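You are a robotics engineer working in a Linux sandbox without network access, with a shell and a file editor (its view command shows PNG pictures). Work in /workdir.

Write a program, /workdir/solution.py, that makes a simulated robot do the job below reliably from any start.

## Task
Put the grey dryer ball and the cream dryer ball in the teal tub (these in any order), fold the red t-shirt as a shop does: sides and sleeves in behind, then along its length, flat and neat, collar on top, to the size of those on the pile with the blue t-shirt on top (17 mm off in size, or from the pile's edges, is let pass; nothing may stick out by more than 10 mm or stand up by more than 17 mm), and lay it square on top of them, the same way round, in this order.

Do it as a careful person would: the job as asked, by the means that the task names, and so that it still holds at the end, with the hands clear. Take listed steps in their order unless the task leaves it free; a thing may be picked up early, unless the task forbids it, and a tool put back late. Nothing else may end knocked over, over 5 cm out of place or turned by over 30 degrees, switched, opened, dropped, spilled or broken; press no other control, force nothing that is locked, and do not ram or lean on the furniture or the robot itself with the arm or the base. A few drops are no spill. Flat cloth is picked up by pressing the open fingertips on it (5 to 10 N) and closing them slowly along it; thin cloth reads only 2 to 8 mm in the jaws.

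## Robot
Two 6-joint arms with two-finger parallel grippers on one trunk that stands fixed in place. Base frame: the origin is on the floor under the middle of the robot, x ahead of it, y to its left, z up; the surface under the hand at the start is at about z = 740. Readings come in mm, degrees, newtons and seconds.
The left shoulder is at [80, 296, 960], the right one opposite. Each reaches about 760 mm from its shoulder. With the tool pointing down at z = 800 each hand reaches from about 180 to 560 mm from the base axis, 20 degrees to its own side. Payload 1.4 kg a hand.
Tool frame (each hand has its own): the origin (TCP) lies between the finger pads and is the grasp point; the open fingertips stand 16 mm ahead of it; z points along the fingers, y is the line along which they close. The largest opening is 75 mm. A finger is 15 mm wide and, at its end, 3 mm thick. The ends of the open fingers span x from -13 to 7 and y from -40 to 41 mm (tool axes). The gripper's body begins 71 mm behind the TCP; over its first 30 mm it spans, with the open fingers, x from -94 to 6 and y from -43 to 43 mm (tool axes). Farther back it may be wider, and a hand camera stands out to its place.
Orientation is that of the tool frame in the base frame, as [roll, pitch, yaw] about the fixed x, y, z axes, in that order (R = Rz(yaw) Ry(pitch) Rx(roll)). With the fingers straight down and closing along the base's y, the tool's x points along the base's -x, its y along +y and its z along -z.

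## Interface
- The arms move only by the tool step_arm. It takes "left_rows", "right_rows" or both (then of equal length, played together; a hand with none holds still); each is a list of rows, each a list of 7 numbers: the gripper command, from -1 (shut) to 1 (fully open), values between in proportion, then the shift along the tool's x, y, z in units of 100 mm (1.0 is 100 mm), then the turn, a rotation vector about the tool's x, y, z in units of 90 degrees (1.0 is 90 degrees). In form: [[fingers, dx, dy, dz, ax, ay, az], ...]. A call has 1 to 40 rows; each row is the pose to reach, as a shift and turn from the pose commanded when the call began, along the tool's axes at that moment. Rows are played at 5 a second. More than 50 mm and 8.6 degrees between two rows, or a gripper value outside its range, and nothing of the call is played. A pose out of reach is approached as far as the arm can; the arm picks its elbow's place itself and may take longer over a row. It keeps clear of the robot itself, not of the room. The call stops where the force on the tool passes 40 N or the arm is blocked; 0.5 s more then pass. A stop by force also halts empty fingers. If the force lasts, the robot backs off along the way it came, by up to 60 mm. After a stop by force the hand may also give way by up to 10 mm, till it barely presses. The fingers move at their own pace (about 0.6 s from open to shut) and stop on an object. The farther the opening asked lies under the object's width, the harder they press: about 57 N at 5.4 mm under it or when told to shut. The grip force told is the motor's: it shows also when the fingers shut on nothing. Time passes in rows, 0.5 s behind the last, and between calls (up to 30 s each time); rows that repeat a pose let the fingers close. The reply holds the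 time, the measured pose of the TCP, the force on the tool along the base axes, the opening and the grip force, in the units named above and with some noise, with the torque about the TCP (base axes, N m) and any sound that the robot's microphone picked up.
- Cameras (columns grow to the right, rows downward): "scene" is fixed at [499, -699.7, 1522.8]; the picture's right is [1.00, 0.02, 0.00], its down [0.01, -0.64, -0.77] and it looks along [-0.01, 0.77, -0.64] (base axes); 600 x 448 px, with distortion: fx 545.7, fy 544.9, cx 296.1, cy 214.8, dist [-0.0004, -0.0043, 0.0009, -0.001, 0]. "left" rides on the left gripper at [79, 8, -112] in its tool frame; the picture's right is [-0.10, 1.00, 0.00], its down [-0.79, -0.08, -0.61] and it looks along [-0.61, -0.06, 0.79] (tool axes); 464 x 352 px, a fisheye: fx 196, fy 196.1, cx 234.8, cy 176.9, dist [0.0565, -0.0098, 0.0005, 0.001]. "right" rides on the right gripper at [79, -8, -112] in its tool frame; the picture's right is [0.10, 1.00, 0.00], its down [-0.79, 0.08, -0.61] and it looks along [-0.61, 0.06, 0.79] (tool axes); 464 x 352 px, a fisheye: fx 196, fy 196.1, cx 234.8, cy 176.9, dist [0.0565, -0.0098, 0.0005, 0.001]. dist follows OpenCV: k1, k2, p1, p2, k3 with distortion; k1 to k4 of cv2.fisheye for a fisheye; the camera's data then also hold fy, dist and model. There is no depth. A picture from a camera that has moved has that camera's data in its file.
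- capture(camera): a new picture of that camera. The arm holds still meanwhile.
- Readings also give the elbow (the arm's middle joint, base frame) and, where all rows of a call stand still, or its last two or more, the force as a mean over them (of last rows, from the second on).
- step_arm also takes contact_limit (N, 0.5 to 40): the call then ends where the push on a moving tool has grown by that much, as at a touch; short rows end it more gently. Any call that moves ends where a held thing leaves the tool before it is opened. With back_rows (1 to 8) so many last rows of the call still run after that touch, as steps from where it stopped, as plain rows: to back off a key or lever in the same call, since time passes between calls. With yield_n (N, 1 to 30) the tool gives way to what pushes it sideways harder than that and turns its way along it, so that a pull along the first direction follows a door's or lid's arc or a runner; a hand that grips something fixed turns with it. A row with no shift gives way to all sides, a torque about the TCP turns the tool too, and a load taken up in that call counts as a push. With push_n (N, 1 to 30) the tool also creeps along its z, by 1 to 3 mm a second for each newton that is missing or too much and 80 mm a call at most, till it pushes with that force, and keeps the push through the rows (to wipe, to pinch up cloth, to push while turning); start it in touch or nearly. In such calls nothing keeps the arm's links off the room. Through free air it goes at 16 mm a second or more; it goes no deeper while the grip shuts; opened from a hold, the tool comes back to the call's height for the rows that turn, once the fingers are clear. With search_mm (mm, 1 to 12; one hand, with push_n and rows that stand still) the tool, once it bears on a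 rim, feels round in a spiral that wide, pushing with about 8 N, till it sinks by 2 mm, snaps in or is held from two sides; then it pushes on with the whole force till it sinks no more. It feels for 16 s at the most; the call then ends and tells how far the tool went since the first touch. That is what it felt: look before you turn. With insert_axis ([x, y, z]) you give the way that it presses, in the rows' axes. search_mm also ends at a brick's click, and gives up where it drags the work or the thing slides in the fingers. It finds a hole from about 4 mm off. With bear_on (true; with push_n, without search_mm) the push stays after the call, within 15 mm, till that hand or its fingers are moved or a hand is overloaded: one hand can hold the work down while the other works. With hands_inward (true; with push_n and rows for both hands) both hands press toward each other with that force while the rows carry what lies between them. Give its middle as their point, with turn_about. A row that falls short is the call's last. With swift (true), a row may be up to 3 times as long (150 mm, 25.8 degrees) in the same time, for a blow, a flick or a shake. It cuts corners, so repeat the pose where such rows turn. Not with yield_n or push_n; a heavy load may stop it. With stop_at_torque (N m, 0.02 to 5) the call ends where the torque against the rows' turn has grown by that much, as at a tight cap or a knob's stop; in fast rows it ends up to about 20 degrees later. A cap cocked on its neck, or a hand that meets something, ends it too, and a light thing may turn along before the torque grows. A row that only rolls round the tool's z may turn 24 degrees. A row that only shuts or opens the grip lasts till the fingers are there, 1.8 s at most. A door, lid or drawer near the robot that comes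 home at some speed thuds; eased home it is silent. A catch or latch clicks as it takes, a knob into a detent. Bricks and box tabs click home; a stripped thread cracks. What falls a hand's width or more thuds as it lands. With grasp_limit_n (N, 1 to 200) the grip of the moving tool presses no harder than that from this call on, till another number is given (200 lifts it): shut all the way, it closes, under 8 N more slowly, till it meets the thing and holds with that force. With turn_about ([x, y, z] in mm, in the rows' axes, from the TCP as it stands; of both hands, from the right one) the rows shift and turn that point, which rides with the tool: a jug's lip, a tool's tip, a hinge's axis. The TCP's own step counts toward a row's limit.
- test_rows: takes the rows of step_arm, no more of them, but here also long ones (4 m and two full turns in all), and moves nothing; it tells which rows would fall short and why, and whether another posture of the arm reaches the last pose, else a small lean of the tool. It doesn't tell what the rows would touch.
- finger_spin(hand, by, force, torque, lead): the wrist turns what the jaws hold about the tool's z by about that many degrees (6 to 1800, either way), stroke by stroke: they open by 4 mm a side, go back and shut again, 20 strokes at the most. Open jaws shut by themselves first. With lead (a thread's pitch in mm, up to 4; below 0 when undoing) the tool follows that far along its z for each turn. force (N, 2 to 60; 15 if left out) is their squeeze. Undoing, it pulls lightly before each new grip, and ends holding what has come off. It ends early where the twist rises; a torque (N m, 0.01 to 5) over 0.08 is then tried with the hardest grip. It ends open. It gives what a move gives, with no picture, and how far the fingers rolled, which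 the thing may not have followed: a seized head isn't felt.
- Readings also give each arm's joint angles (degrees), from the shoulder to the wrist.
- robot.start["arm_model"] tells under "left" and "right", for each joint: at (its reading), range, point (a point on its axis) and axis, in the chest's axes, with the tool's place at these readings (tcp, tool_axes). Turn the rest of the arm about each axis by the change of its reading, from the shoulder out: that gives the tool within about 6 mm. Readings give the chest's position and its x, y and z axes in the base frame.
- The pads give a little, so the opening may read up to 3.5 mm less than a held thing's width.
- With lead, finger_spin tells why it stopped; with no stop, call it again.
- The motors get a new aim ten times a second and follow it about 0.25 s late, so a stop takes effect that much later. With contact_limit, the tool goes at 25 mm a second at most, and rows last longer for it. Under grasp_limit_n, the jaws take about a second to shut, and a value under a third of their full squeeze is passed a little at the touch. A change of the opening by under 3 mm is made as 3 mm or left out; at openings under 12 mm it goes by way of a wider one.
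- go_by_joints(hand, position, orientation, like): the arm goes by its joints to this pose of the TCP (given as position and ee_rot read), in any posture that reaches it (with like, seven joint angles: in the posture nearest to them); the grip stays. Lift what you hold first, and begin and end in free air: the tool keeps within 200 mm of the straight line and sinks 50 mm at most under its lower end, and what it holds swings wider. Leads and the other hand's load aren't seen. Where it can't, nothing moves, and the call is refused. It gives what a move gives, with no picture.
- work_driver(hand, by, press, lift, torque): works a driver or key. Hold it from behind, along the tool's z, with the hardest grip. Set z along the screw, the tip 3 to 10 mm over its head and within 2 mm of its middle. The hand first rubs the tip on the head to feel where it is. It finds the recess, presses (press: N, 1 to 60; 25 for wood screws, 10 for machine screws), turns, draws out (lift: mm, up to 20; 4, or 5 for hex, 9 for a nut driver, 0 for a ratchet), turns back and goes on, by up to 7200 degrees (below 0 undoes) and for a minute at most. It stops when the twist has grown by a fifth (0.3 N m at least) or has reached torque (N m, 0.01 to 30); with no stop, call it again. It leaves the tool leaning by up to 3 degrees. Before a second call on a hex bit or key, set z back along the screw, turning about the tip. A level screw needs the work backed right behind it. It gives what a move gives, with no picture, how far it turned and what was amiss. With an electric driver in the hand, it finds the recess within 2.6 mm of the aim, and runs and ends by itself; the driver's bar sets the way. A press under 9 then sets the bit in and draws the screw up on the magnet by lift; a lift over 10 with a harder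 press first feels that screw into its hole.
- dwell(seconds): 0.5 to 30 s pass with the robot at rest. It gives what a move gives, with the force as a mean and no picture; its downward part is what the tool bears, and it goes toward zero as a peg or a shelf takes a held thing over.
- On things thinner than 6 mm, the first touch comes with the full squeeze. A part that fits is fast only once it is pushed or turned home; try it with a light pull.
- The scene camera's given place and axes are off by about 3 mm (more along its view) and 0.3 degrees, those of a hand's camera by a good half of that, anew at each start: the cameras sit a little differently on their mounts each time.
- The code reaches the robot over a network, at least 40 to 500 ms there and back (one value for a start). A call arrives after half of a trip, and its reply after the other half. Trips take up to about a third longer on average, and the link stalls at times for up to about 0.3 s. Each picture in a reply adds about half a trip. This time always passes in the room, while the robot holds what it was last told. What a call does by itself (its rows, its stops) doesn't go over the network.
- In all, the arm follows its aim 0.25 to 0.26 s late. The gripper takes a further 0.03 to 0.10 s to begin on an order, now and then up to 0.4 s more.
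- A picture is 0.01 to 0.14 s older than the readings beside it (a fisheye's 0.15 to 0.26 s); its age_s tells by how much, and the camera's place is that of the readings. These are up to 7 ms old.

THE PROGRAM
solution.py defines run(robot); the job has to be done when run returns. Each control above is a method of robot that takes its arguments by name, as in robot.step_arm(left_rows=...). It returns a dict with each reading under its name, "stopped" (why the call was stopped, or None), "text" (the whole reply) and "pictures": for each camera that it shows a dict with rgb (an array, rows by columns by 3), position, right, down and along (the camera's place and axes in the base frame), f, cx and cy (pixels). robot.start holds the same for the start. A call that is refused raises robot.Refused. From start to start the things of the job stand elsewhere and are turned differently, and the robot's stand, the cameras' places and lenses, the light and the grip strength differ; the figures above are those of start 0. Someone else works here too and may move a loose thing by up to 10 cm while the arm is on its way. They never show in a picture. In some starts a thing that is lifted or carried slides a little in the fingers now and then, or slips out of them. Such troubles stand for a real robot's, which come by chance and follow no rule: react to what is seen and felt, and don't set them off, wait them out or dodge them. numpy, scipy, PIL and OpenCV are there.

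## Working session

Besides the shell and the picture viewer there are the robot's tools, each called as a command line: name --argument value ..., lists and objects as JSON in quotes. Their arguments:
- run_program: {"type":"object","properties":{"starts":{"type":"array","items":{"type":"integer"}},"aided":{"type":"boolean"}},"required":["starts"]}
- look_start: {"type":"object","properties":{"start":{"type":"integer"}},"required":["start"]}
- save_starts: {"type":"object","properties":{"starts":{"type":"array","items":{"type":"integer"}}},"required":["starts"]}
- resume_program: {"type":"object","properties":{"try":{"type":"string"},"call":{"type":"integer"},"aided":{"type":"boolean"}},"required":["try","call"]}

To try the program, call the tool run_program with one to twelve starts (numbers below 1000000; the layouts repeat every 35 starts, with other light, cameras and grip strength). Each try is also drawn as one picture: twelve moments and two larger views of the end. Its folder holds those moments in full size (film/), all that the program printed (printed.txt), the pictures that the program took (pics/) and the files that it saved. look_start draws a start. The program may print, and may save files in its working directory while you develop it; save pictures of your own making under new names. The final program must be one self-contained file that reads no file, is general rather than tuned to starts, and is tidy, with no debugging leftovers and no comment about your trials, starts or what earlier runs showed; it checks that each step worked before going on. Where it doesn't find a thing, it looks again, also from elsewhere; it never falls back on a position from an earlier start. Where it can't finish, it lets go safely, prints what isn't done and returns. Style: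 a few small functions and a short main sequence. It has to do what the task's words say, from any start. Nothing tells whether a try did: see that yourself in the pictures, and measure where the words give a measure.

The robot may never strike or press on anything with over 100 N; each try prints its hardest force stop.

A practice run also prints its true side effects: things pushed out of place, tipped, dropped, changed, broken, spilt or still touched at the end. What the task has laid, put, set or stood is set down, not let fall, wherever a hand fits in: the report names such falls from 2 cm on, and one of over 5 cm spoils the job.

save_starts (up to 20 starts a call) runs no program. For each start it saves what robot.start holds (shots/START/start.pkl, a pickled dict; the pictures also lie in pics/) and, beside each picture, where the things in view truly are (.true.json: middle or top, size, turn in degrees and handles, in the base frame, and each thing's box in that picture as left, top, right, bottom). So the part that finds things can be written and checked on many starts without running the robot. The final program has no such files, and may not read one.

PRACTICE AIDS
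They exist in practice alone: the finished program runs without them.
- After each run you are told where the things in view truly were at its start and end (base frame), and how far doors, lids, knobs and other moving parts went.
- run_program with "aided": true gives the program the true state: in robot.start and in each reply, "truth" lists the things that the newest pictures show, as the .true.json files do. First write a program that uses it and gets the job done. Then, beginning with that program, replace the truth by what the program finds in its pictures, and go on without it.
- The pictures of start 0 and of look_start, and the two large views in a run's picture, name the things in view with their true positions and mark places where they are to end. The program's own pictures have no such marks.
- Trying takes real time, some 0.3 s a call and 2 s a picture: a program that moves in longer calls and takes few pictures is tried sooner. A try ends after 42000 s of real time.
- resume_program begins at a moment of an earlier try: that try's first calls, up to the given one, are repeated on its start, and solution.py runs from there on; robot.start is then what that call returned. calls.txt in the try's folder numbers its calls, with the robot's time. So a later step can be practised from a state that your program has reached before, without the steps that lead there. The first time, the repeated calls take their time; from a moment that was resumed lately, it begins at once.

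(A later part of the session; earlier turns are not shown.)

```bash
cd /workdir; ls -la --time-style=full-iso runs/030_start*/log.txt | awk '{print $7,$9}'; sed -n '/== turn/,/== behind/p' runs/030_start582/log.txt | grep -v TRUTH | cut -c1-330; grep -c "meet the other" runs/0[12]*_start*/log.txt runs/030*/log.txt | grep -v ":0"; grep -l "hardest press" runs/0[123]*_start*/log.txt
```

```text
15:14:40.655935221 runs/030_start561/log.txt
15:16:01.551102064 runs/030_start568/log.txt
15:17:55.105666485 runs/030_start570/log.txt
15:16:47.631107569 runs/030_start574/log.txt
15:18:28.582838731 runs/030_start575/log.txt
15:17:51.067688075 runs/030_start579/log.txt
15:16:23.835108637 runs/030_start581/log.txt
15:17:57.675670595 runs/030_start582/log.txt
15:19:26.067100453 runs/030_start586/log.txt
15:21:53.383974853 runs/030_start589/log.txt
15:23:41.187054280 runs/030_start590/log.txt
15:17:40.307701297 runs/030_start593/log.txt
== turn [257.9|1403]
[260.7|1412] travel/play r at [576.8 -61.5 814.3] err [ 0.5 -1.5 -0.7] rot [-0.2 -0.1 -0.2] F [6.8 3.8 0.1] w 74.5
[264.2|1420] travel/play l at [310.5  61.1 816.3] err [0.7 1.1 1.3] rot [0.3 0.  0.2] F [ 1.3 -0.4  1.4] w 74.8
[270.2|1599] slide/play r at [ 487.3 -148.7  813.6] err [ 0.7  0.4 -1.4] rot [0.2 0.2 0. ] F [-0.7 -1.1 -2.5] w 74.5
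[270.2|1599] slide/play l at [404.4 108.7 814.9] err [-2.6 -0.8 -0.1] rot [-0.5  0.3 -0.1] F [ 0.7  0.4 -1.6] w 74.8
[273.6|1607] travel/play r at [ 270.3 -451.7  964.3] err [ 0.3 -1.7  4.3] rot [-0.4 -0.1  0.2] F [ 2.5 -1.   0.9] w 74.5
[279.5|1619] travel/play l at [405.8 109.6 814.8] err [-1.1  0.  -0.2] rot [-0.2  0.2  0.3] F [ 0.6 -1.2  1.7] w 74.8
[284.0|1630] travel/play r at [ 485.9 -150.2  813.1] err [-0.7 -1.1 -1.9] rot [-0.3  0.1 -0.2] F [-6.3 -2.3  1.2] w 74.5
[289.9|1928] slide/play l at [554.9  75.6 812.3] err [-0.1  1.2 -2.7] rot [-0.  -0.1  0. ] F [ 0.1  0.1 -2. ] w 74.8
[289.9|1928] slide/play r at [ 360.3 -115.   814.2] err [-0.7 -0.7 -0.8] rot [-0.   0.  -0.2] F [ 0.4  0.2 -2.5] w 74.5
[293.6|1937] travel/play r at [ 268.4 -449.7  959.9] err [-1.6  0.3 -0.1] rot [-0.4  0.6  0.3] F [ 0.4  0.8 -1.9] w 74.5
[296.7|1944] travel/play l at [558.1  74.9 819.8] err [3.1 0.4 4.8] rot [-0.4 -0.5  0.2] F [0.2 1.2 2.4] w 74.8
[303.9|1962] travel/play r at [ 361.5 -115.3  815.9] err [ 0.4 -1.   0.9] rot [-0.5 -0.1 -0.3] F [-0.5 -0.8  2. ] w 74.5
  TEXT slide/play ['right hand out of reach, approached as far as the arm can: row 26 (row 26: the arm would meet the other arm; short by 22.0 mm and 0.0 degrees)']
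[309.8|2180] slide/play l at [587.6 -40.  776.3] err [ -2.  -65.4 -38.7] rot [0.7 0.9 0.1] F [ 1.1 -1.2 -3.1] w 74.8
[309.8|2180] slide/play r at [332.2  38.9 763.9] err [ -1.1  66.7 -51.1] rot [-0.8  0.  -0.1] F [ 0.4  0.2 -1. ] w 74.5
  TEXT travel/play ['right hand out of reach, approached as far as the arm can: row 1 (row 1: the arm would meet the other arm; short by 28.0 mm and 0.0 degrees)']
[310.6|2184] travel/play r at [333.4  40.3 775. ] err [  63.4  490.3 -185. ] rot [  8.9 -26.8  86.9] F [ 1.7  0.7 -3. ] w 74.5
  TEXT travel/play ['right hand out of reach, approached as far as the arm can: row 1 (row 1: the arm would meet the other arm; short by 31.0 mm and 0.0 degrees)']
[311.5|2187] travel/play r at [333.4  40.3 775. ] err [  63.4  490.3 -185. ] rot [  8.9 -26.8  86.9] F [ 1.4 -0.1 -2. ] w 74.5
  TEXT travel/play ['right hand out of reach, approached as far as the arm can: row 1 (row 1: the arm would meet the other arm; short by 29.0 mm and 0.0 degrees)']
[312.4|2189] travel/play r at [333.4  40.4 775.1] err [  63.4  490.4 -184.9] rot [  8.9 -26.8  86.9] F [ 1.   0.7 -1.3] w 74.5
  TEXT travel/play ['left hand out of reach, approached as far as the arm can: row 10 (row 10: the arm would meet the other arm; short by 13.0 mm and 3.0 degrees)', 'the right forearm leant on something, up to 5 N']
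[315.0|2195] travel/play l at [428.3  11.6 923.1] err [ 25.5 -19.6  -6.6] rot [-4.8 -4.5  2.2] F [11.5 -9.7 -0.2] w 74.5
  TEXT travel/play ['left hand out of reach, approached as far as the arm can: row 1 (row 1: the arm would meet the other arm; short by 32.0 mm and 7.0 degrees)']
[315.9|2197] travel/play l at [428.2  11.6 922.9] err [ 25.4 -19.6  -6.8] rot [-4.8 -4.4  2.2] F [ 8.5 -5.7 -1.2] w 74.5
  TEXT travel/play ['left hand out of reach, approached as far as the arm can: row 1 (row 1: the arm would meet the other arm; short by 31.0 mm and 7.0 degrees)']
[316.7|2199] travel/play l at [428.2  11.7 922.9] err [ 25.4 -19.5  -6.8] rot [-4.8 -4.5  2.2] F [ 7.4 -5.1 -0.6] w 74.5
  pic 45 left find_shirt turn
  cloth [666.    6.  183.3] 1002
== length [316.7|2200]
  TEXT travel/play ['right hand out of reach, approached as far as the arm can: row 3 (row 3: the arm would meet the other arm; short by 13.0 mm and 2.0 degrees)', 'the right forearm leant on something, up to 18 N']
[318.3|2205] travel/play r at [331.4  20.4 832.9] err [  61.4  470.4 -127.1] rot [  9.1 -23.5  84.7] F [-0.7  7.7 -4.1] w 74.8
  TEXT travel/play ['right hand out of reach, approached as far as the arm can: row 1 (row 1: the arm would meet the other arm; short by 47.0 mm and 6.0 degrees)', 'the right forearm leant on something, up to 9 N']
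[319.1|2208] travel/play r at [331.6  20.2 832.8] err [  61.6  470.2 -127.2] rot [  9.1 -23.5  84.7] F [-1.8  3.5 -5.3] w 74.8
  TEXT travel/play ['right hand out of reach, approached as far as the arm can: row 1 (row 1: the arm would meet the other arm; short by 48.0 mm and 7.0 degrees)', 'the right forearm leant on something, up to 9 N']
[319.9|2211] travel/play r at [331.6  20.1 832.8] err [  61.6  470.1 -127.2] rot [  9.1 -23.5  84.7] F [-1.6  4.8 -5.6] w 74.8
  TEXT travel/play ['left hand out of reach, approached as far as the arm can: row 1 (row 1: the arm would meet the other arm; short by 4.0 mm and 2.0 degrees)', 'the right forearm leant on something, up to 67 N', 'hardest press of base, trunk or arm so far: 63 N', 'stopped in row 1 (right hand): the arm was blocked (forearm on 
[320.8|2213] travel/play l at [426.6   0.3 936.3] err [188.9 -59.1 125.3] rot [28.1 -6.6 26.1] F [ 0.9  0.8 -0.1] w 29.6
  TEXT travel/play ['left hand out of reach, approached as far as the arm can: row 6 (row 6: the arm would meet the other arm; short by 13.0 mm and 3.0 degrees)', 'the right forearm leant on something, up to 4 N', 'hardest press of base, trunk or arm so far: 63 N']
[322.6|2219] travel/play l at [408.7   1.4 914.7] err [171.  -58.  103.7] rot [18.9 -6.9 17.3] F [ 6.7 -5.9  2.8] w 29.6
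  TEXT travel/play ['left hand out of reach, approached as far as the arm can: row 1 (row 1: the arm would meet the other arm; short by 13.0 mm and 3.0 degrees)', 'hardest press of base, trunk or arm so far: 63 N']
[323.4|2221] travel/play l at [408.6   1.6 914.5] err [170.8 -57.8 103.5] rot [18.9 -6.8 17.3] F [ 6.5 -4.9  2.4] w 29.2
  TEXT travel/play ['right hand out of reach, approached as far as the arm can: row 1 (row 1: the arm would meet the other arm; short by 18.0 mm and 5.0 degrees)', 'the right forearm leant on something, up to 5 N', 'hardest press of base, trunk or arm so far: 63 N']
[324.3|2224] travel/play r at [321.8  20.6 826.1] err [ 75.1 117.   15.1] rot [-17.3   4.5 -57. ] F [-0.5  1.1 -1.1] w 30.3
  TEXT travel/play ['right hand out of reach, approached as far as the arm can: row 1 (row 1: the arm would meet the other arm; short by 16.0 mm and 5.0 degrees)', 'the right forearm leant on something, up to 5 N', 'hardest press of base, trunk or arm so far: 63 N']
[325.1|2227] travel/play r at [321.8  20.6 826.1] err [ 75.1 117.   15.1] rot [-17.3   4.5 -57. ] F [-1.   2.2 -1.5] w 30.3
  TEXT travel/play ['right hand out of reach, approached as far as the arm can: row 1 (row 1: the arm would meet the other arm; short by 17.0 mm and 5.0 degrees)', 'the right forearm leant on something, up to 5 N', 'hardest press of base, trunk or arm so far: 63 N']
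[326.0|2229] travel/play r at [321.7  20.6 826.1] err [ 75.  117.   15.1] rot [-17.3   4.5 -57. ] F [-1.4  2.4 -0.4] w 30.3
  pic 46 left pinch length
  local left [14.2  3.8  0. ] 154 tilt [-1.2 -2.8 -0. ] True
  pic 47 right pinch length
  local right [38.7 49.5  0. ] 14 tilt [ 1.5 -2.6 -0. ] False
  TEXT travel/play ['left hand out of reach, approached as far as the arm can: row 1 (row 1: the arm would meet the other arm; short by 23.0 mm and 5.0 degrees)', 'the right forearm leant on something, up to 5 N', 'hardest press of base, trunk or arm so far: 63 N']
[327.3|2237] travel/play l at [406.    3.4 913.3] err [ 136.  -446.6  -46.7] rot [  -8.7  -20.5 -120.9] F [ 4.9 -4.9  2.8] w 29.6
  TEXT travel/play ['left hand out of reach, approached as far as the arm can: row 1 (row 1: the arm would meet the other arm; short by 24.0 mm and 5.0 degrees)', 'the right forearm leant on something, up to 5 N', 'hardest press of base, trunk or arm so far: 63 N']
[328.1|2240] travel/play l at [406.    3.5 913.3] err [ 136.  -446.5  -46.7] rot [  -8.7  -20.5 -120.9] F [ 4.6 -5.8  2.6] w 29.6
  TEXT travel/play ['left hand out of reach, approached as far as the arm can: row 1 (row 1: the arm would meet the other arm; short by 24.0 mm and 5.0 degrees)', 'the right forearm leant on something, up to 5 N', 'hardest press of base, trunk or arm so far: 63 N']
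[328.9|2244] travel/play l at [405.9   3.5 913.3] err [ 135.9 -446.5  -46.7] rot [  -8.7  -20.5 -120.9] F [ 4.8 -5.4  2.2] w 29.6
  TEXT travel/play ['right hand out of reach, approached as far as the arm can: row 1 (row 1: the arm would meet the other arm; short by 11.0 mm and 5.0 degrees)', 'the right forearm leant on something, up to 5 N', 'hardest press of base, trunk or arm so far: 63 N']
[330.3|2248] travel/play r at [319.3  21.9 826.6] err [ -52.1   32.9 -103.4] rot [ 21.5  -3.2 -27.6] F [-3.6  1.6 -2. ] w 74.8
  TEXT travel/play ['right hand out of reach, approached as far as the arm can: row 1 (row 1: the arm would meet the other arm; short by 12.0 mm and 4.0 degrees)', 'hardest press of base, trunk or arm so far: 63 N']
[331.1|2251] travel/play r at [319.2  22.2 826.7] err [ -52.2   33.3 -103.3] rot [ 21.6  -3.1 -27.6] F [-1.5  0.8 -0.9] w 74.8
  TEXT travel/play ['right hand out of reach, approached as far as the arm can: row 1 (row 1: the arm would meet the other arm; short by 13.0 mm and 4.0 degrees)', 'hardest press of base, trunk or arm so far: 63 N']
[332.0|2253] travel/play r at [319.1  22.3 826.7] err [ -52.4   33.4 -103.3] rot [ 21.6  -3.  -27.6] F [-2.2  3.  -0.9] w 74.8
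  pic 48 right find_shirt length
  cloth [684.9  10.4 183. ] 936
  TEXT travel/play ['left hand out of reach, approached as far as the arm can: row 1 (row 1: the arm would meet the other arm; short by 25.0 mm and 5.0 degrees)', 'hardest press of base, trunk or arm so far: 63 N']
[333.2|2259] travel/play l at [408.4   3.1 913.5] err [ 138.4 -446.9  -46.5] rot [  -8.3  -21.  -121. ] F [ 4.1 -4.6  2.1] w 29.2
  TEXT travel/play ['left hand out of reach, approached as far as the arm can: row 1 (row 1: the arm would meet the other arm; short by 24.0 mm and 5.0 degrees)', 'hardest press of base, trunk or arm so far: 63 N']
[334.0|2262] travel/play l at [408.4   3.1 913.5] err [ 138.4 -446.9  -46.5] rot [  -8.3  -21.  -120.9] F [ 3.8 -4.3  1.5] w 29.2
  TEXT travel/play ['left hand out of reach, approached as far as the arm can: row 1 (row 1: the arm would meet the other arm; short by 24.0 mm and 5.0 degrees)', 'hardest press of base, trunk or arm so far: 63 N']
[334.9|2265] travel/play l at [408.4   3.2 913.5] err [ 138.4 -446.8  -46.5] rot [  -8.3  -21.  -120.9] F [ 4.7 -4.4  0.9] w 29.2
  TEXT travel/play ['right hand out of reach, approached as far as the arm can: row 1 (row 1: the arm would meet the other arm; short by 32.0 mm and 4.0 degrees)', 'hardest press of base, trunk or arm so far: 63 N']
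[335.7|2268] travel/play r at [318.9  22.6 826.8] err [-271.1   82.6   11.8] rot [-4.7  7.6 31.6] F [-2.6  2.4 -1.6] w 74.8
  TEXT travel/play ['right hand out of reach, approached as far as the arm can: row 1 (row 1: the arm would meet the other arm; short by 34.0 mm and 4.0 degrees)', 'hardest press of base, trunk or arm so far: 63 N']
[336.6|2270] travel/play r at [318.9  22.6 826.8] err [-271.1   82.6   11.8] rot [-4.7  7.6 31.6] F [-2.8  2.2 -2. ] w 74.8
  TEXT travel/play ['right hand out of reach, approached as far as the arm can: row 1 (row 1: the arm would meet the other arm; short by 33.0 mm and 4.0 degrees)', 'hardest press of base, trunk or arm so far: 63 N']
[337.4|2273] travel/play r at [318.7  22.7 826.9] err [-271.2   82.7   11.9] rot [-4.6  7.6 31.6] F [-3.1  2.1 -0.7] w 74.8
  TEXT travel/play ['left hand out of reach, approached as far as the arm can: row 1 (row 1: the arm would meet the other arm; short by 10.0 mm and 3.0 degrees)', 'hardest press of base, trunk or arm so far: 63 N']
[338.8|2276] travel/play l at [423.2   2.2 916.2] err [107.9 -34.1 101.2] rot [ 12.4  -6.  -26.3] F [ 6.  -4.4  1.8] w 74.5
  TEXT travel/play ['left hand out of reach, approached as far as the arm can: row 1 (row 1: the arm would meet the other arm; short by 9.0 mm and 4.0 degrees)', 'hardest press of base, trunk or arm so far: 63 N']
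[339.6|2279] travel/play l at [423.2   2.3 916.2] err [107.9 -34.  101.2] rot [ 12.4  -6.  -26.3] F [ 7.5 -4.2  0.7] w 74.5
  TEXT travel/play ['left hand out of reach, approached as far as the arm can: row 1 (row 1: the arm would meet the other arm; short by 9.0 mm and 4.0 degrees)', 'hardest press of base, trunk or arm so far: 63 N']
[340.4|2282] travel/play l at [423.2   2.3 916.2] err [107.9 -34.  101.2] rot [ 12.4  -6.  -26.3] F [ 6.2 -4.   2. ] w 74.5
  TEXT slide/play ['left hand out of reach, approached as far as the arm can: row 1 (row 1: the arm would meet the other arm; short by 20.0 mm and 4.0 degrees)', 'right hand out of reach, approached as far as the arm can: row 1 (row 1: the arm would meet the other arm; short by 37.0 mm and 4.0 degrees)', 'hardest press of base, 
[341.1|2284] slide/play r at [308.5  25.  826.2] err [-263.2   85.    11.2] rot [-3.7  9.5 35.8] F [0.4 1.  0. ] w 75.1
[341.1|2284] slide/play l at [428.5   0.8 916.9] err [131.9 -44.4 101.9] rot [ 12.   -7.6 -23. ] F [-0.6  0.7 -1.3] w 74.8
  TEXT travel/play ['hardest press of base, trunk or arm so far: 63 N']
[347.2|2297] travel/play l at [266.  449.5 964.6] err [-4.  -0.5  4.6] rot [-0.2  1.4 -0.1] F [ 0.5  0.1 -0.8] w 74.8
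  reordered left [-2.6 -1.1  0.4]
  TEXT travel/play ['hardest press of base, trunk or arm so far: 63 N']
[351.2|2307] travel/play r at [410.7 -26.2 933.3] err [ 0.8 -0.3  3.3] rot [ 0.3 -0.6 -0.5] F [-3.6 -3.1 -0.7] w 75.1
  reordered right [-0.   0.2  1.7]
  pic 49 right find_shirt length
  cloth [683.4  16.7 183.6] 1004
== length [351.2|2311]
  TEXT travel/play ['hardest press of base, trunk or arm so far: 63 N']
[358.5|2324] travel/play r at [ 270.2 -448.9  960.1] err [0.2 1.1 0.1] rot [0.  0.2 0.4] F [ 2.5 -1.9  1.5] w 75.1
  TEXT travel/play ['hardest press of base, trunk or arm so far: 63 N']
[364.1|2337] travel/play l at [255.9  70.  810.1] err [ 0.9  1.8 -0.9] rot [0.5 0.3 0.2] F [-1.8  0.7  0.9] w 30.3
  TEXT travel/play ['hardest press of base, trunk or arm so far: 63 N']
[370.6|2349] travel/play r at [265.  -88.3 810.5] err [ 0.3 -0.6 -0.5] rot [-0.3 -0.1 -0.2] F [ 0.4 -0.5  1.4] w 30.3
  pic 50 left pinch length
  local left [ -4.3 -10.1   0. ] 154 tilt [-1.1 -2.8  0. ] True
  pic 51 right pinch length
  local right [-1.3  0.5  0. ] 160 tilt [ 1.5 -2.6 -0. ] True
  TEXT pinch/play ['hardest press of base, trunk or arm so far: 63 N']
[372.6|2385] pinch/play l at [253.6  53.8 750.4] err [ 3.  -4.2  9.4] rot [-1.4 -0.5 -0. ] F [-2.   4.  16.3] w 30.3
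[372.6|2385] pinch/play r at [263.5 -86.  745.1] err [0.1 1.2 4.1] rot [0.4 0.  0. ] F [-1.7 -1.6 11.3] w 30.3
  TEXT pinch/play ['hardest press of base, trunk or arm so far: 63 N']
[374.2|2435] pinch/play l at [276.1  39.1 751.6] err [ 8.7 -9.  10.6] rot [-2.6 -1.7 -0.3] F [-4.1  2.6 11.4] w 2.0
[374.2|2435] pinch/play r at [279.5 -76.1 745.9] err [2.9 2.5 4.9] rot [0.7 0.1 0.1] F [-2.7 -3.   9.1] w 3.4
  held {'left': array([408.2, -67.2]), 'right': array([410.8,  70.3])}
  hem [672.3  16.3 183.5] strip [683.4  16.7 183.6] back 53.87732651500676
  slant left 40 36.0
  slant right 40 36.0
  TEXT carry/play ['hardest press of base, trunk or arm so far: 63 N']
[379.9|2605] carry/play l at [619.1  86.7 770.9] err [-1.2 -1.8  0.9] rot [-0.   0.1 -0.2] F [-8.4  2.2  0.7] w 2.0
[379.9|2605] carry/play r at [630.9 -64.6 772.5] err [-1.3 -0.   2.5] rot [ 0.2 -0.3  0.3] F [-3.5 -0.6 -0.5] w 3.4
  TEXT roll_over/play ['hardest press of base, trunk or arm so far: 63 N']
[381.5|2637] roll_over/play l at [619.   89.2 826.6] err [-1.3  0.7 -3.4] rot [ 0.   0.3 -0. ] F [10.1 -3.  -0.2] w 45.9
[381.5|2637] roll_over/play r at [629.6 -66.3 823.8] err [-2.6 -1.7 -6.2] rot [-0.2  0.7 -0. ] F [-0.3  0.  -1.5] w 45.6
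  TEXT travel/play ['hardest press of base, trunk or arm so far: 63 N']
[385.2|2644] travel/play l at [270.5 447.9 958.9] err [ 0.5 -2.1 -1.1] rot [-0.1 -0.1  0.1] F [2.9 1.4 1.3] w 45.9
  TEXT travel/play ['hardest press of base, trunk or arm so far: 63 N']
[390.2|2654] travel/play r at [484.9 -51.6 918.3] err [-1.1  0.3 -1.7] rot [-0.1  0.5  0.1] F [-0.9 -0.8 -1.8] w 74.5
  pic 52 right measure_packet length
  packet [417.6  -7.    5.7] [224.9 198.3] tips [  -2.1  237.6 -108.   102.6]
== behind [390.2|2656]
runs/011_start62/log.txt:1
runs/012_start92/log.txt:2
runs/013_start119/log.txt:1
runs/013_start127/log.txt:3
runs/013_start132/log.txt:1
runs/014_start147/log.txt:4
runs/015_start178/log.txt:12
runs/015_start179/log.txt:4
runs/020_start321/log.txt:10
runs/030_start582/log.txt:32
runs/030_start582/log.txt
```

View /workdir/runs/030_start582/film.png

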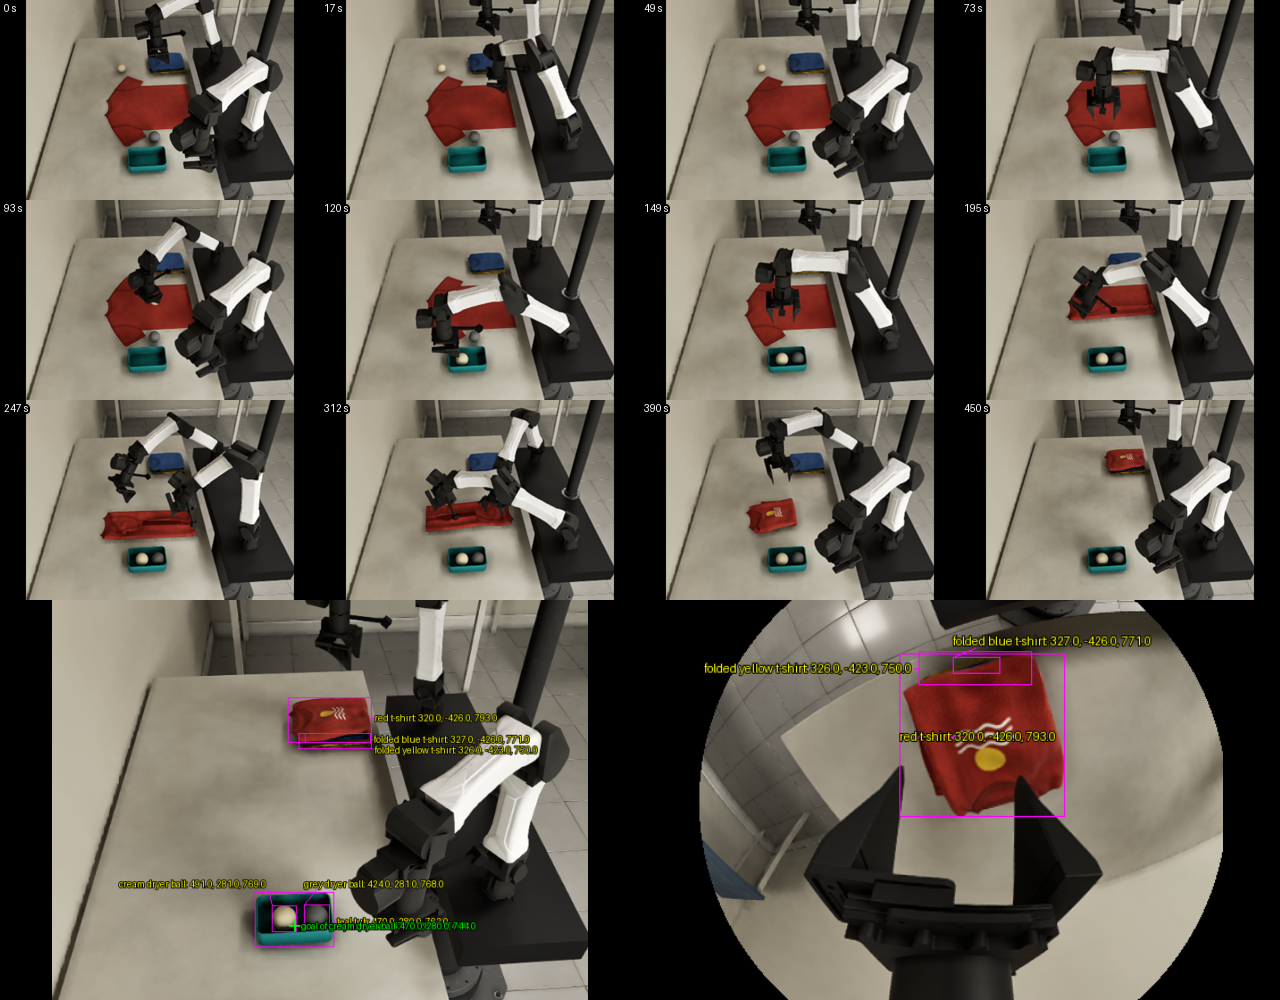

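```bash
cd /workdir; cat dev/fake2.py; grep -n -B3 -A6 "meet the other" runs/020_start321/log.txt | cut -c1-260 | head -60; grep -n "^\(19[0-9]\|1[4-8][0-9]\)" runs/030_start582/calls.txt | head -5; sed -n 140,150p runs/030_start582/calls.txt | cut -c1-250
```

```text
"""Kinematic dry run with the perception replaced by the expected values."""
import sys, os, numpy as np
sys.path.insert(0, '/workdir'); sys.path.insert(0, '/workdir/dev')
import tools
from fake import Fake, Ro
CALLS = []
class F2(Fake):
    def reply(s):
        r = super().reply(); r['left_joint angles'] = r['right_joint angles'] = [0] * 7
        fr = sys._getframe()
        while fr and fr.f_code.co_name != 'play': fr = fr.f_back
        if fr and fr.f_back.f_code.co_name == 'pinch':
            for h, path in fr.f_locals['paths'].items():
                arm = fr.f_locals['self'].arm[h]; tip, R = s.G['chain'](h, arm.motors(*path[-1][:2]))[:2]
                r[h + '_position'] = (tip - R @ s.G['TIP']).tolist(); r[h + '_ee_rot'] = Ro.from_matrix(R).as_euler('xyz', degrees=True).tolist()
        for h in s.p:
            if s.w[h] < 1: r[h + '_width'] = 48 if s.G['STATE']['tag'] == 'balls' else 3
        return r
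    def step_arm(s, **k):
        n = len(s.trace); before = (dict(s.p), dict(s.R), dict(s.w)); r = super().step_arm(**k)
        CALLS.append((s.k, s.G['STATE']['tag'], [before[:2]] + [t[1:] for t in s.trace[n:]], min(before[2]['left'], s.w['left']), min(before[2]['right'], s.w['right'])))
        s.tags += [s.G['STATE']['tag']] * (len(s.trace) - n); s.ws += [dict(s.w)] * (len(s.trace) - n)
        return r
def box(P, X=156, Z0=798, Z1=855):
    dx = P[..., 0] - X; dz = np.maximum(P[..., 2] - Z1, Z0 - P[..., 2]); dy = abs(P[..., 1]) - 430
    d = np.stack([dx, dy, dz], -1)
    return np.linalg.norm(np.maximum(d, 0), axis=-1) + np.minimum(d.max(-1), 0)
def check(G, f, T):
    worst = {}; where = {}
    def note(key, v):
        if int(v) < worst.get(key, 1e9): worst[key] = int(v); where[key] = (round(t, 1), {h: (p[h] + R[h] @ G['TIP']).round().tolist() for h in p})
    for (t, p, R), tag in zip(f.trace, f.tags):
        S = {}
        for h in p:
            tip = p[h] + R[h] @ G['TIP']; q = G['solve'](h, tip, R[h]); _, _, P, _ = G['chain'](h, q)
            body = p[h] + R[h] @ [-44, 0, -90]; cam = p[h] + R[h] @ [87, -9 * G['SIDE'][h], -122]
            S[h] = np.vstack([np.linspace(a, b, 12) for a, b in ((P[1], P[2]), (P[2], P[3]), (P[3], P[4]), (P[4], body), (body, tip), (body, cam))])
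            B = p[h] + np.array([[x, y, z] for x in (-94, -44, 6) for y in (-50, 0, 50) for z in (-71, -100)] + [[-10, y, z] for y in (-60, 60) for z in (-30, -50)]) @ R[h].T
            S[h + 'B'] = B
            d = min(box(cam) - 19, box(B).min())
            if d < 8: note((tag, h[0], 'plate'), d)
            floor = 740
            for name, size, top in (('teal tub', (160, 100), 785), ('folded blue t-shirt', (229, 189), 782)):
                if (abs(tip[:2] - T[name]['centre'][:2]) < np.array(size) / 2 + 25).all() and tip[2] < top + 25: note((tag, h[0], 'tip ' + name[:4]), tip[2] - top)
            for name, size, top in (('teal tub', (160, 100), 785), ('folded blue t-shirt', (229, 189), 782)):
                if name in T and (abs(cam[:2] - T[name]['centre'][:2]) < np.array(size) / 2 + 19).all(): floor = top
            if cam[2] - 19 - floor < 0: note((tag, h[0], 'camfloor'), cam[2] - 19 - floor)
        D = np.linalg.norm(S['left'][:, None] - S['right'][None], axis=2); i, j = np.unravel_index(D.argmin(), D.shape)
        names = 'upper fore wrist hand finger cam'.split()
        if D.min() < 135: note((tag, names[i // 12], names[j // 12]), D.min())
        d = np.linalg.norm(S['leftB'][:, None] - S['rightB'][None], axis=2).min()
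        if d < 60: note((tag, 'bodies'), d)
    print('   ', worst)
    if 'WHERE' in os.environ:
        for key in worst:
            if os.environ['WHERE'] in key: print('      ', key, worst[key], where[key])
def main(k):
    os.makedirs('/workdir/tmp/f', exist_ok=True); os.chdir('/workdir/tmp/f'); G = {}
    exec(open('/workdir/solution.py').read(), G)
    if 'SOFT' not in os.environ: G['STIFFNESS'] = G['STIFFNESS'] * 1e3
    T = tools.truth(k); T.setdefault('folded blue t-shirt', dict(centre=[335, -480, 771], yaw=-90))
    oc = np.array(T['red t-shirt']['own_corners'])
    f = F2(k); f.k = k; f.G = G; f.tags = []; f.ws = []
    G['keep'] = lambda *a: None; G['develop'] = lambda p: dict(rgb=np.zeros((2, 2, 3)), position=np.array([0., 0, 1000])); G['hide_gripper'] = lambda *a: None; G['sample'] = lambda p, g: np.zeros(g.shape); G['Arm'].camera = lambda s, p, fix: p
    G['find_flat_shirt'] = lambda *p: np.array([*oc[:2, :2].mean(0), 0])
    def adjust(rig, shots, frame):
        rng = np.random.default_rng(k + int(os.environ.get('SEED', 0)))
        if 'SEED' in os.environ:
            for arm in rig.arm.values():
                arm.fix[:6] = rng.normal(size=6) * [0.8, 0.5, 0.6, 2.2, 2, 2]
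                home = G['solve'](arm.hand, [300, 300 * G['SIDE'][arm.hand], 940], G['attitude']())
                arm.fix[6:9] = G['chain'](arm.hand, home)[0] - arm.pose(home, arm.fix)[0] + rng.normal(size=3) * 4
                arm.settle()
        return frame, 0
    G['adjust'] = adjust
    G['border'] = lambda *a: np.zeros((50, 4)); G['best_fit'] = G['fit'] = lambda e, poly, frame, *a, **k: (np.array(frame, float), 999)
    def oblong(p, colour, *a):
        t = T['teal tub' if colour == 'teal' else 'folded blue t-shirt']; return np.array([*t['centre'][:2], t['yaw'] + 90.])
    G['find_shape'] = oblong
    mp = G['measure_packet']; G['find_packet'] = lambda *a: (0, np.array([220, 188]))
    G['measure_packet'] = lambda rig, frame, *a, **k: (mp(rig, frame, *a, **k), (np.array(frame, float), np.array([218, 188])))[1]
    balls = [np.array([*T[c + ' dryer ball']['centre'][:2], 765.5]) for c in ('grey', 'cream')]; n = [0]
    def find_ball(p, centre, reach, admit, least=0):
        return balls.pop(0) if reach > 500 else np.array(centre, float)
    G['find_ball'] = find_ball
    def inside(p, tub):
        n[0] += 1; return [G['place'](tub, [38, 0])] * (n[0] - 1)
    G['balls_in_tub'] = inside
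    if os.path.exists('/workdir/dev/fake_patch.py'): exec(open('/workdir/dev/fake_patch.py').read(), dict(G=G, T=T, np=np))
    G['run'](f); print(k, 'time', round(f.t)); check(G, f, T)
    tag = ''; seen = {}
    for l in open('log.txt'):
        if l.startswith('=='): tag = l[3:].split('[')[0]
        if 'OUT' in l or 'TROUBLE' in l or l.startswith(('  swing', '  slant', '  back', '  tilt')):
            seen[tag, l[:22]] = seen.get((tag, l[:22]), 0) + 1
            if seen[tag, l[:22]] <= 1: print('   ', tag, l.strip())
for k in sys.argv[1:]: main(int(k))
import pickle; pickle.dump(CALLS, open('/workdir/tmp/calls.pkl', 'wb'))
153-  pic 42 right fold_side side 1
154-  stray (200, 480) 0 [90.7]
155-  stray (-30, 200) 20 [116.3]
156:  TEXT travel/play ['left hand out of reach, approached as far as the arm can: row 12 (row 12: the arm would meet the other arm; short by 30.0 mm and 1.0 degrees)', 'the left forearm leant on something, up to 5 N']
157-[216.8|1083] travel/play l at [369.6  95.6 880.9] err [ 91.7 139.8  94.9] rot [-2.3 -1.7  7.9] F [-2.3  5.6  0.4] w 30.0
158:  TEXT travel/play ['left hand out of reach, approached as far as the arm can: row 1 (row 1: the arm would meet the other arm; short by 33.0 mm and 2.0 degrees)', 'the left forearm leant on something, up to 5 N']
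159-[217.7|1085] travel/play l at [369.   94.9 880.7] err [ 91.1 139.1  94.7] rot [-2.3 -1.7  7.8] F [-2.6  5.2  1. ] w 30.0
160:  TEXT travel/play ['left hand out of reach, approached as far as the arm can: row 1 (row 1: the arm would meet the other arm; short by 33.0 mm and 2.0 degrees)', 'the left forearm leant on something, up to 5 N']
161-[218.6|1088] travel/play l at [368.7  94.5 880.7] err [ 90.8 138.7  94.7] rot [-2.3 -1.7  7.7] F [-2.8  5.3  0.5] w 30.0
162-  pic 43 left pinch side 1
163-  local left [-3.4 -9.9  0. ] 236 tilt [ 4.  0. -0.] True
164:  TEXT pinch/play ['left hand out of reach, approached as far as the arm can: row 1 (row 1: the arm would meet the other arm; short by 40.0 mm and 2.0 degrees)', 'the left forearm leant on something, up to 5 N']
165-[219.8|1092] pinch/play l at [368.7  94.5 880.7] err [ 94.2 148.7 139.7] rot [-2.3 -1.7  7.7] F [-2.   4.7 -0.5] w 30.0
166:  TEXT pinch/play ['left hand out of reach, approached as far as the arm can: row 1 (row 1: the arm would meet the other arm; short by 38.0 mm and 2.0 degrees)', 'the left forearm leant on something, up to 5 N']
167-[221.1|1096] pinch/play l at [369.5  94.  880.7] err [  0.8 -15.5 139.7] rot [-2.4 -1.7  7.7] F [-3.1  5.4 -0.6] w 22.1
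168-  held {'left': array([139.7,  52.7])}
169-  TEXT carry/play ['the left forearm leant on something, up to 5 N']
170-[225.6|1134] carry/play l at [399.8 284.3 868.2] err [-2.8 -9.7 -3.5] rot [ 0.2  0.8 -1. ] F [-5.6 -2.   0.2] w 24.1
171-[227.9|1141] travel/play l at [273.9 441.8 958.6] err [ 3.9 -8.2 -1.4] rot [ 0.4  0.4 -1. ] F [3.1 0.9 1.1] w 24.1
172-  reordered left [-0.5 -0.8 -1. ]
--
180-  pic 45 right fold_side side 1
181-  stray (200, 480) 0 [87.7]
182-  stray (-30, 200) 15 [114.2]
183:  TEXT travel/play ['left hand out of reach, approached as far as the arm can: row 12 (row 12: the arm would meet the other arm; short by 28.0 mm and 1.0 degrees)', 'the left forearm leant on something, up to 5 N']
184-[237.0|1168] travel/play l at [370.7  92.  880.4] err [ 89.9 137.2  94.4] rot [-2.4 -1.7  7.9] F [-1.9  5.3 -0.2] w 30.0
185:  TEXT travel/play ['left hand out of reach, approached as far as the arm can: row 1 (row 1: the arm would meet the other arm; short by 33.0 mm and 2.0 degrees)', 'the left forearm leant on something, up to 5 N']
186-[237.8|1172] travel/play l at [370.7  91.9 880.4] err [ 89.9 137.1  94.4] rot [-2.4 -1.7  7.9] F [-3.5  5.3  0.1] w 30.0
187:  TEXT travel/play ['left hand out of reach, approached as far as the arm can: row 1 (row 1: the arm would meet the other arm; short by 33.0 mm and 2.0 degrees)', 'the left forearm leant on something, up to 5 N']
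188-[238.7|1176] travel/play l at [370.7  91.9 880.4] err [ 89.9 137.1  94.4] rot [-2.4 -1.7  7.9] F [-2.6  4.   0.3] w 30.0
189-  pic 46 left pinch side 1
190-  local left [ -3.8 -10.2   0. ] 252 tilt [ 4. -0. -0.] True
191:  TEXT pinch/play ['left hand out of reach, approached as far as the arm can: row 1 (row 1: the arm would meet the other arm; short by 49.0 mm and 2.0 degrees)', 'the left forearm leant on something, up to 5 N']
192-[239.9|1180] pinch/play l at [370.7  91.8 880.4] err [ 93.7 147.2 139.4] rot [-2.4 -1.7  7.9] F [-1.7  4.2 -0.1] w 30.0
193:  TEXT pinch/play ['left hand out of reach, approached as far as the arm can: row 1 (row 1: the arm would meet the other arm; short by 21.0 mm and 1.0 degrees)', 'the left forearm leant on something, up to 5 N']
194-[241.3|1184] pinch/play l at [374.9  88.9 869.4] err [  4.1 -17.8 128.4] rot [-2.7 -2.3  7.2] F [1.2 1.4 2.1] w 22.1
195-  held {'left': array([141.3,  52.6])}
196-  TEXT carry/play ['the left forearm leant on something, up to 6 N']
197-[245.9|1240] carry/play l at [402.9 279.9 862.7] err [-5.8 -9.  -9.1] rot [ 0.7  1.6 -1.2] F [-7.2 -2.6 -0.2] w 24.1
198-[248.1|1245] travel/play l at [274.6 445.1 956.1] err [ 4.6 -4.9 -3.9] rot [ 1.   1.3 -1.4] F [5.1 2.9 3. ] w 24.1
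199-  reordered left [ 1.3  0.5 -0.6]
140:140 320.8 s step_arm
141:141 322.6 s step_arm
142:142 323.4 s step_arm
143:143 324.3 s step_arm
144:144 325.1 s step_arm
140 320.8 s step_arm
141 322.6 s step_arm
142 323.4 s step_arm
143 324.3 s step_arm
144 325.1 s step_arm
145 326.0 s step_arm
146 326.1 s capture
147 326.3 s capture
148 327.3 s step_arm
149 328.1 s step_arm
150 328.9 s step_arm
```

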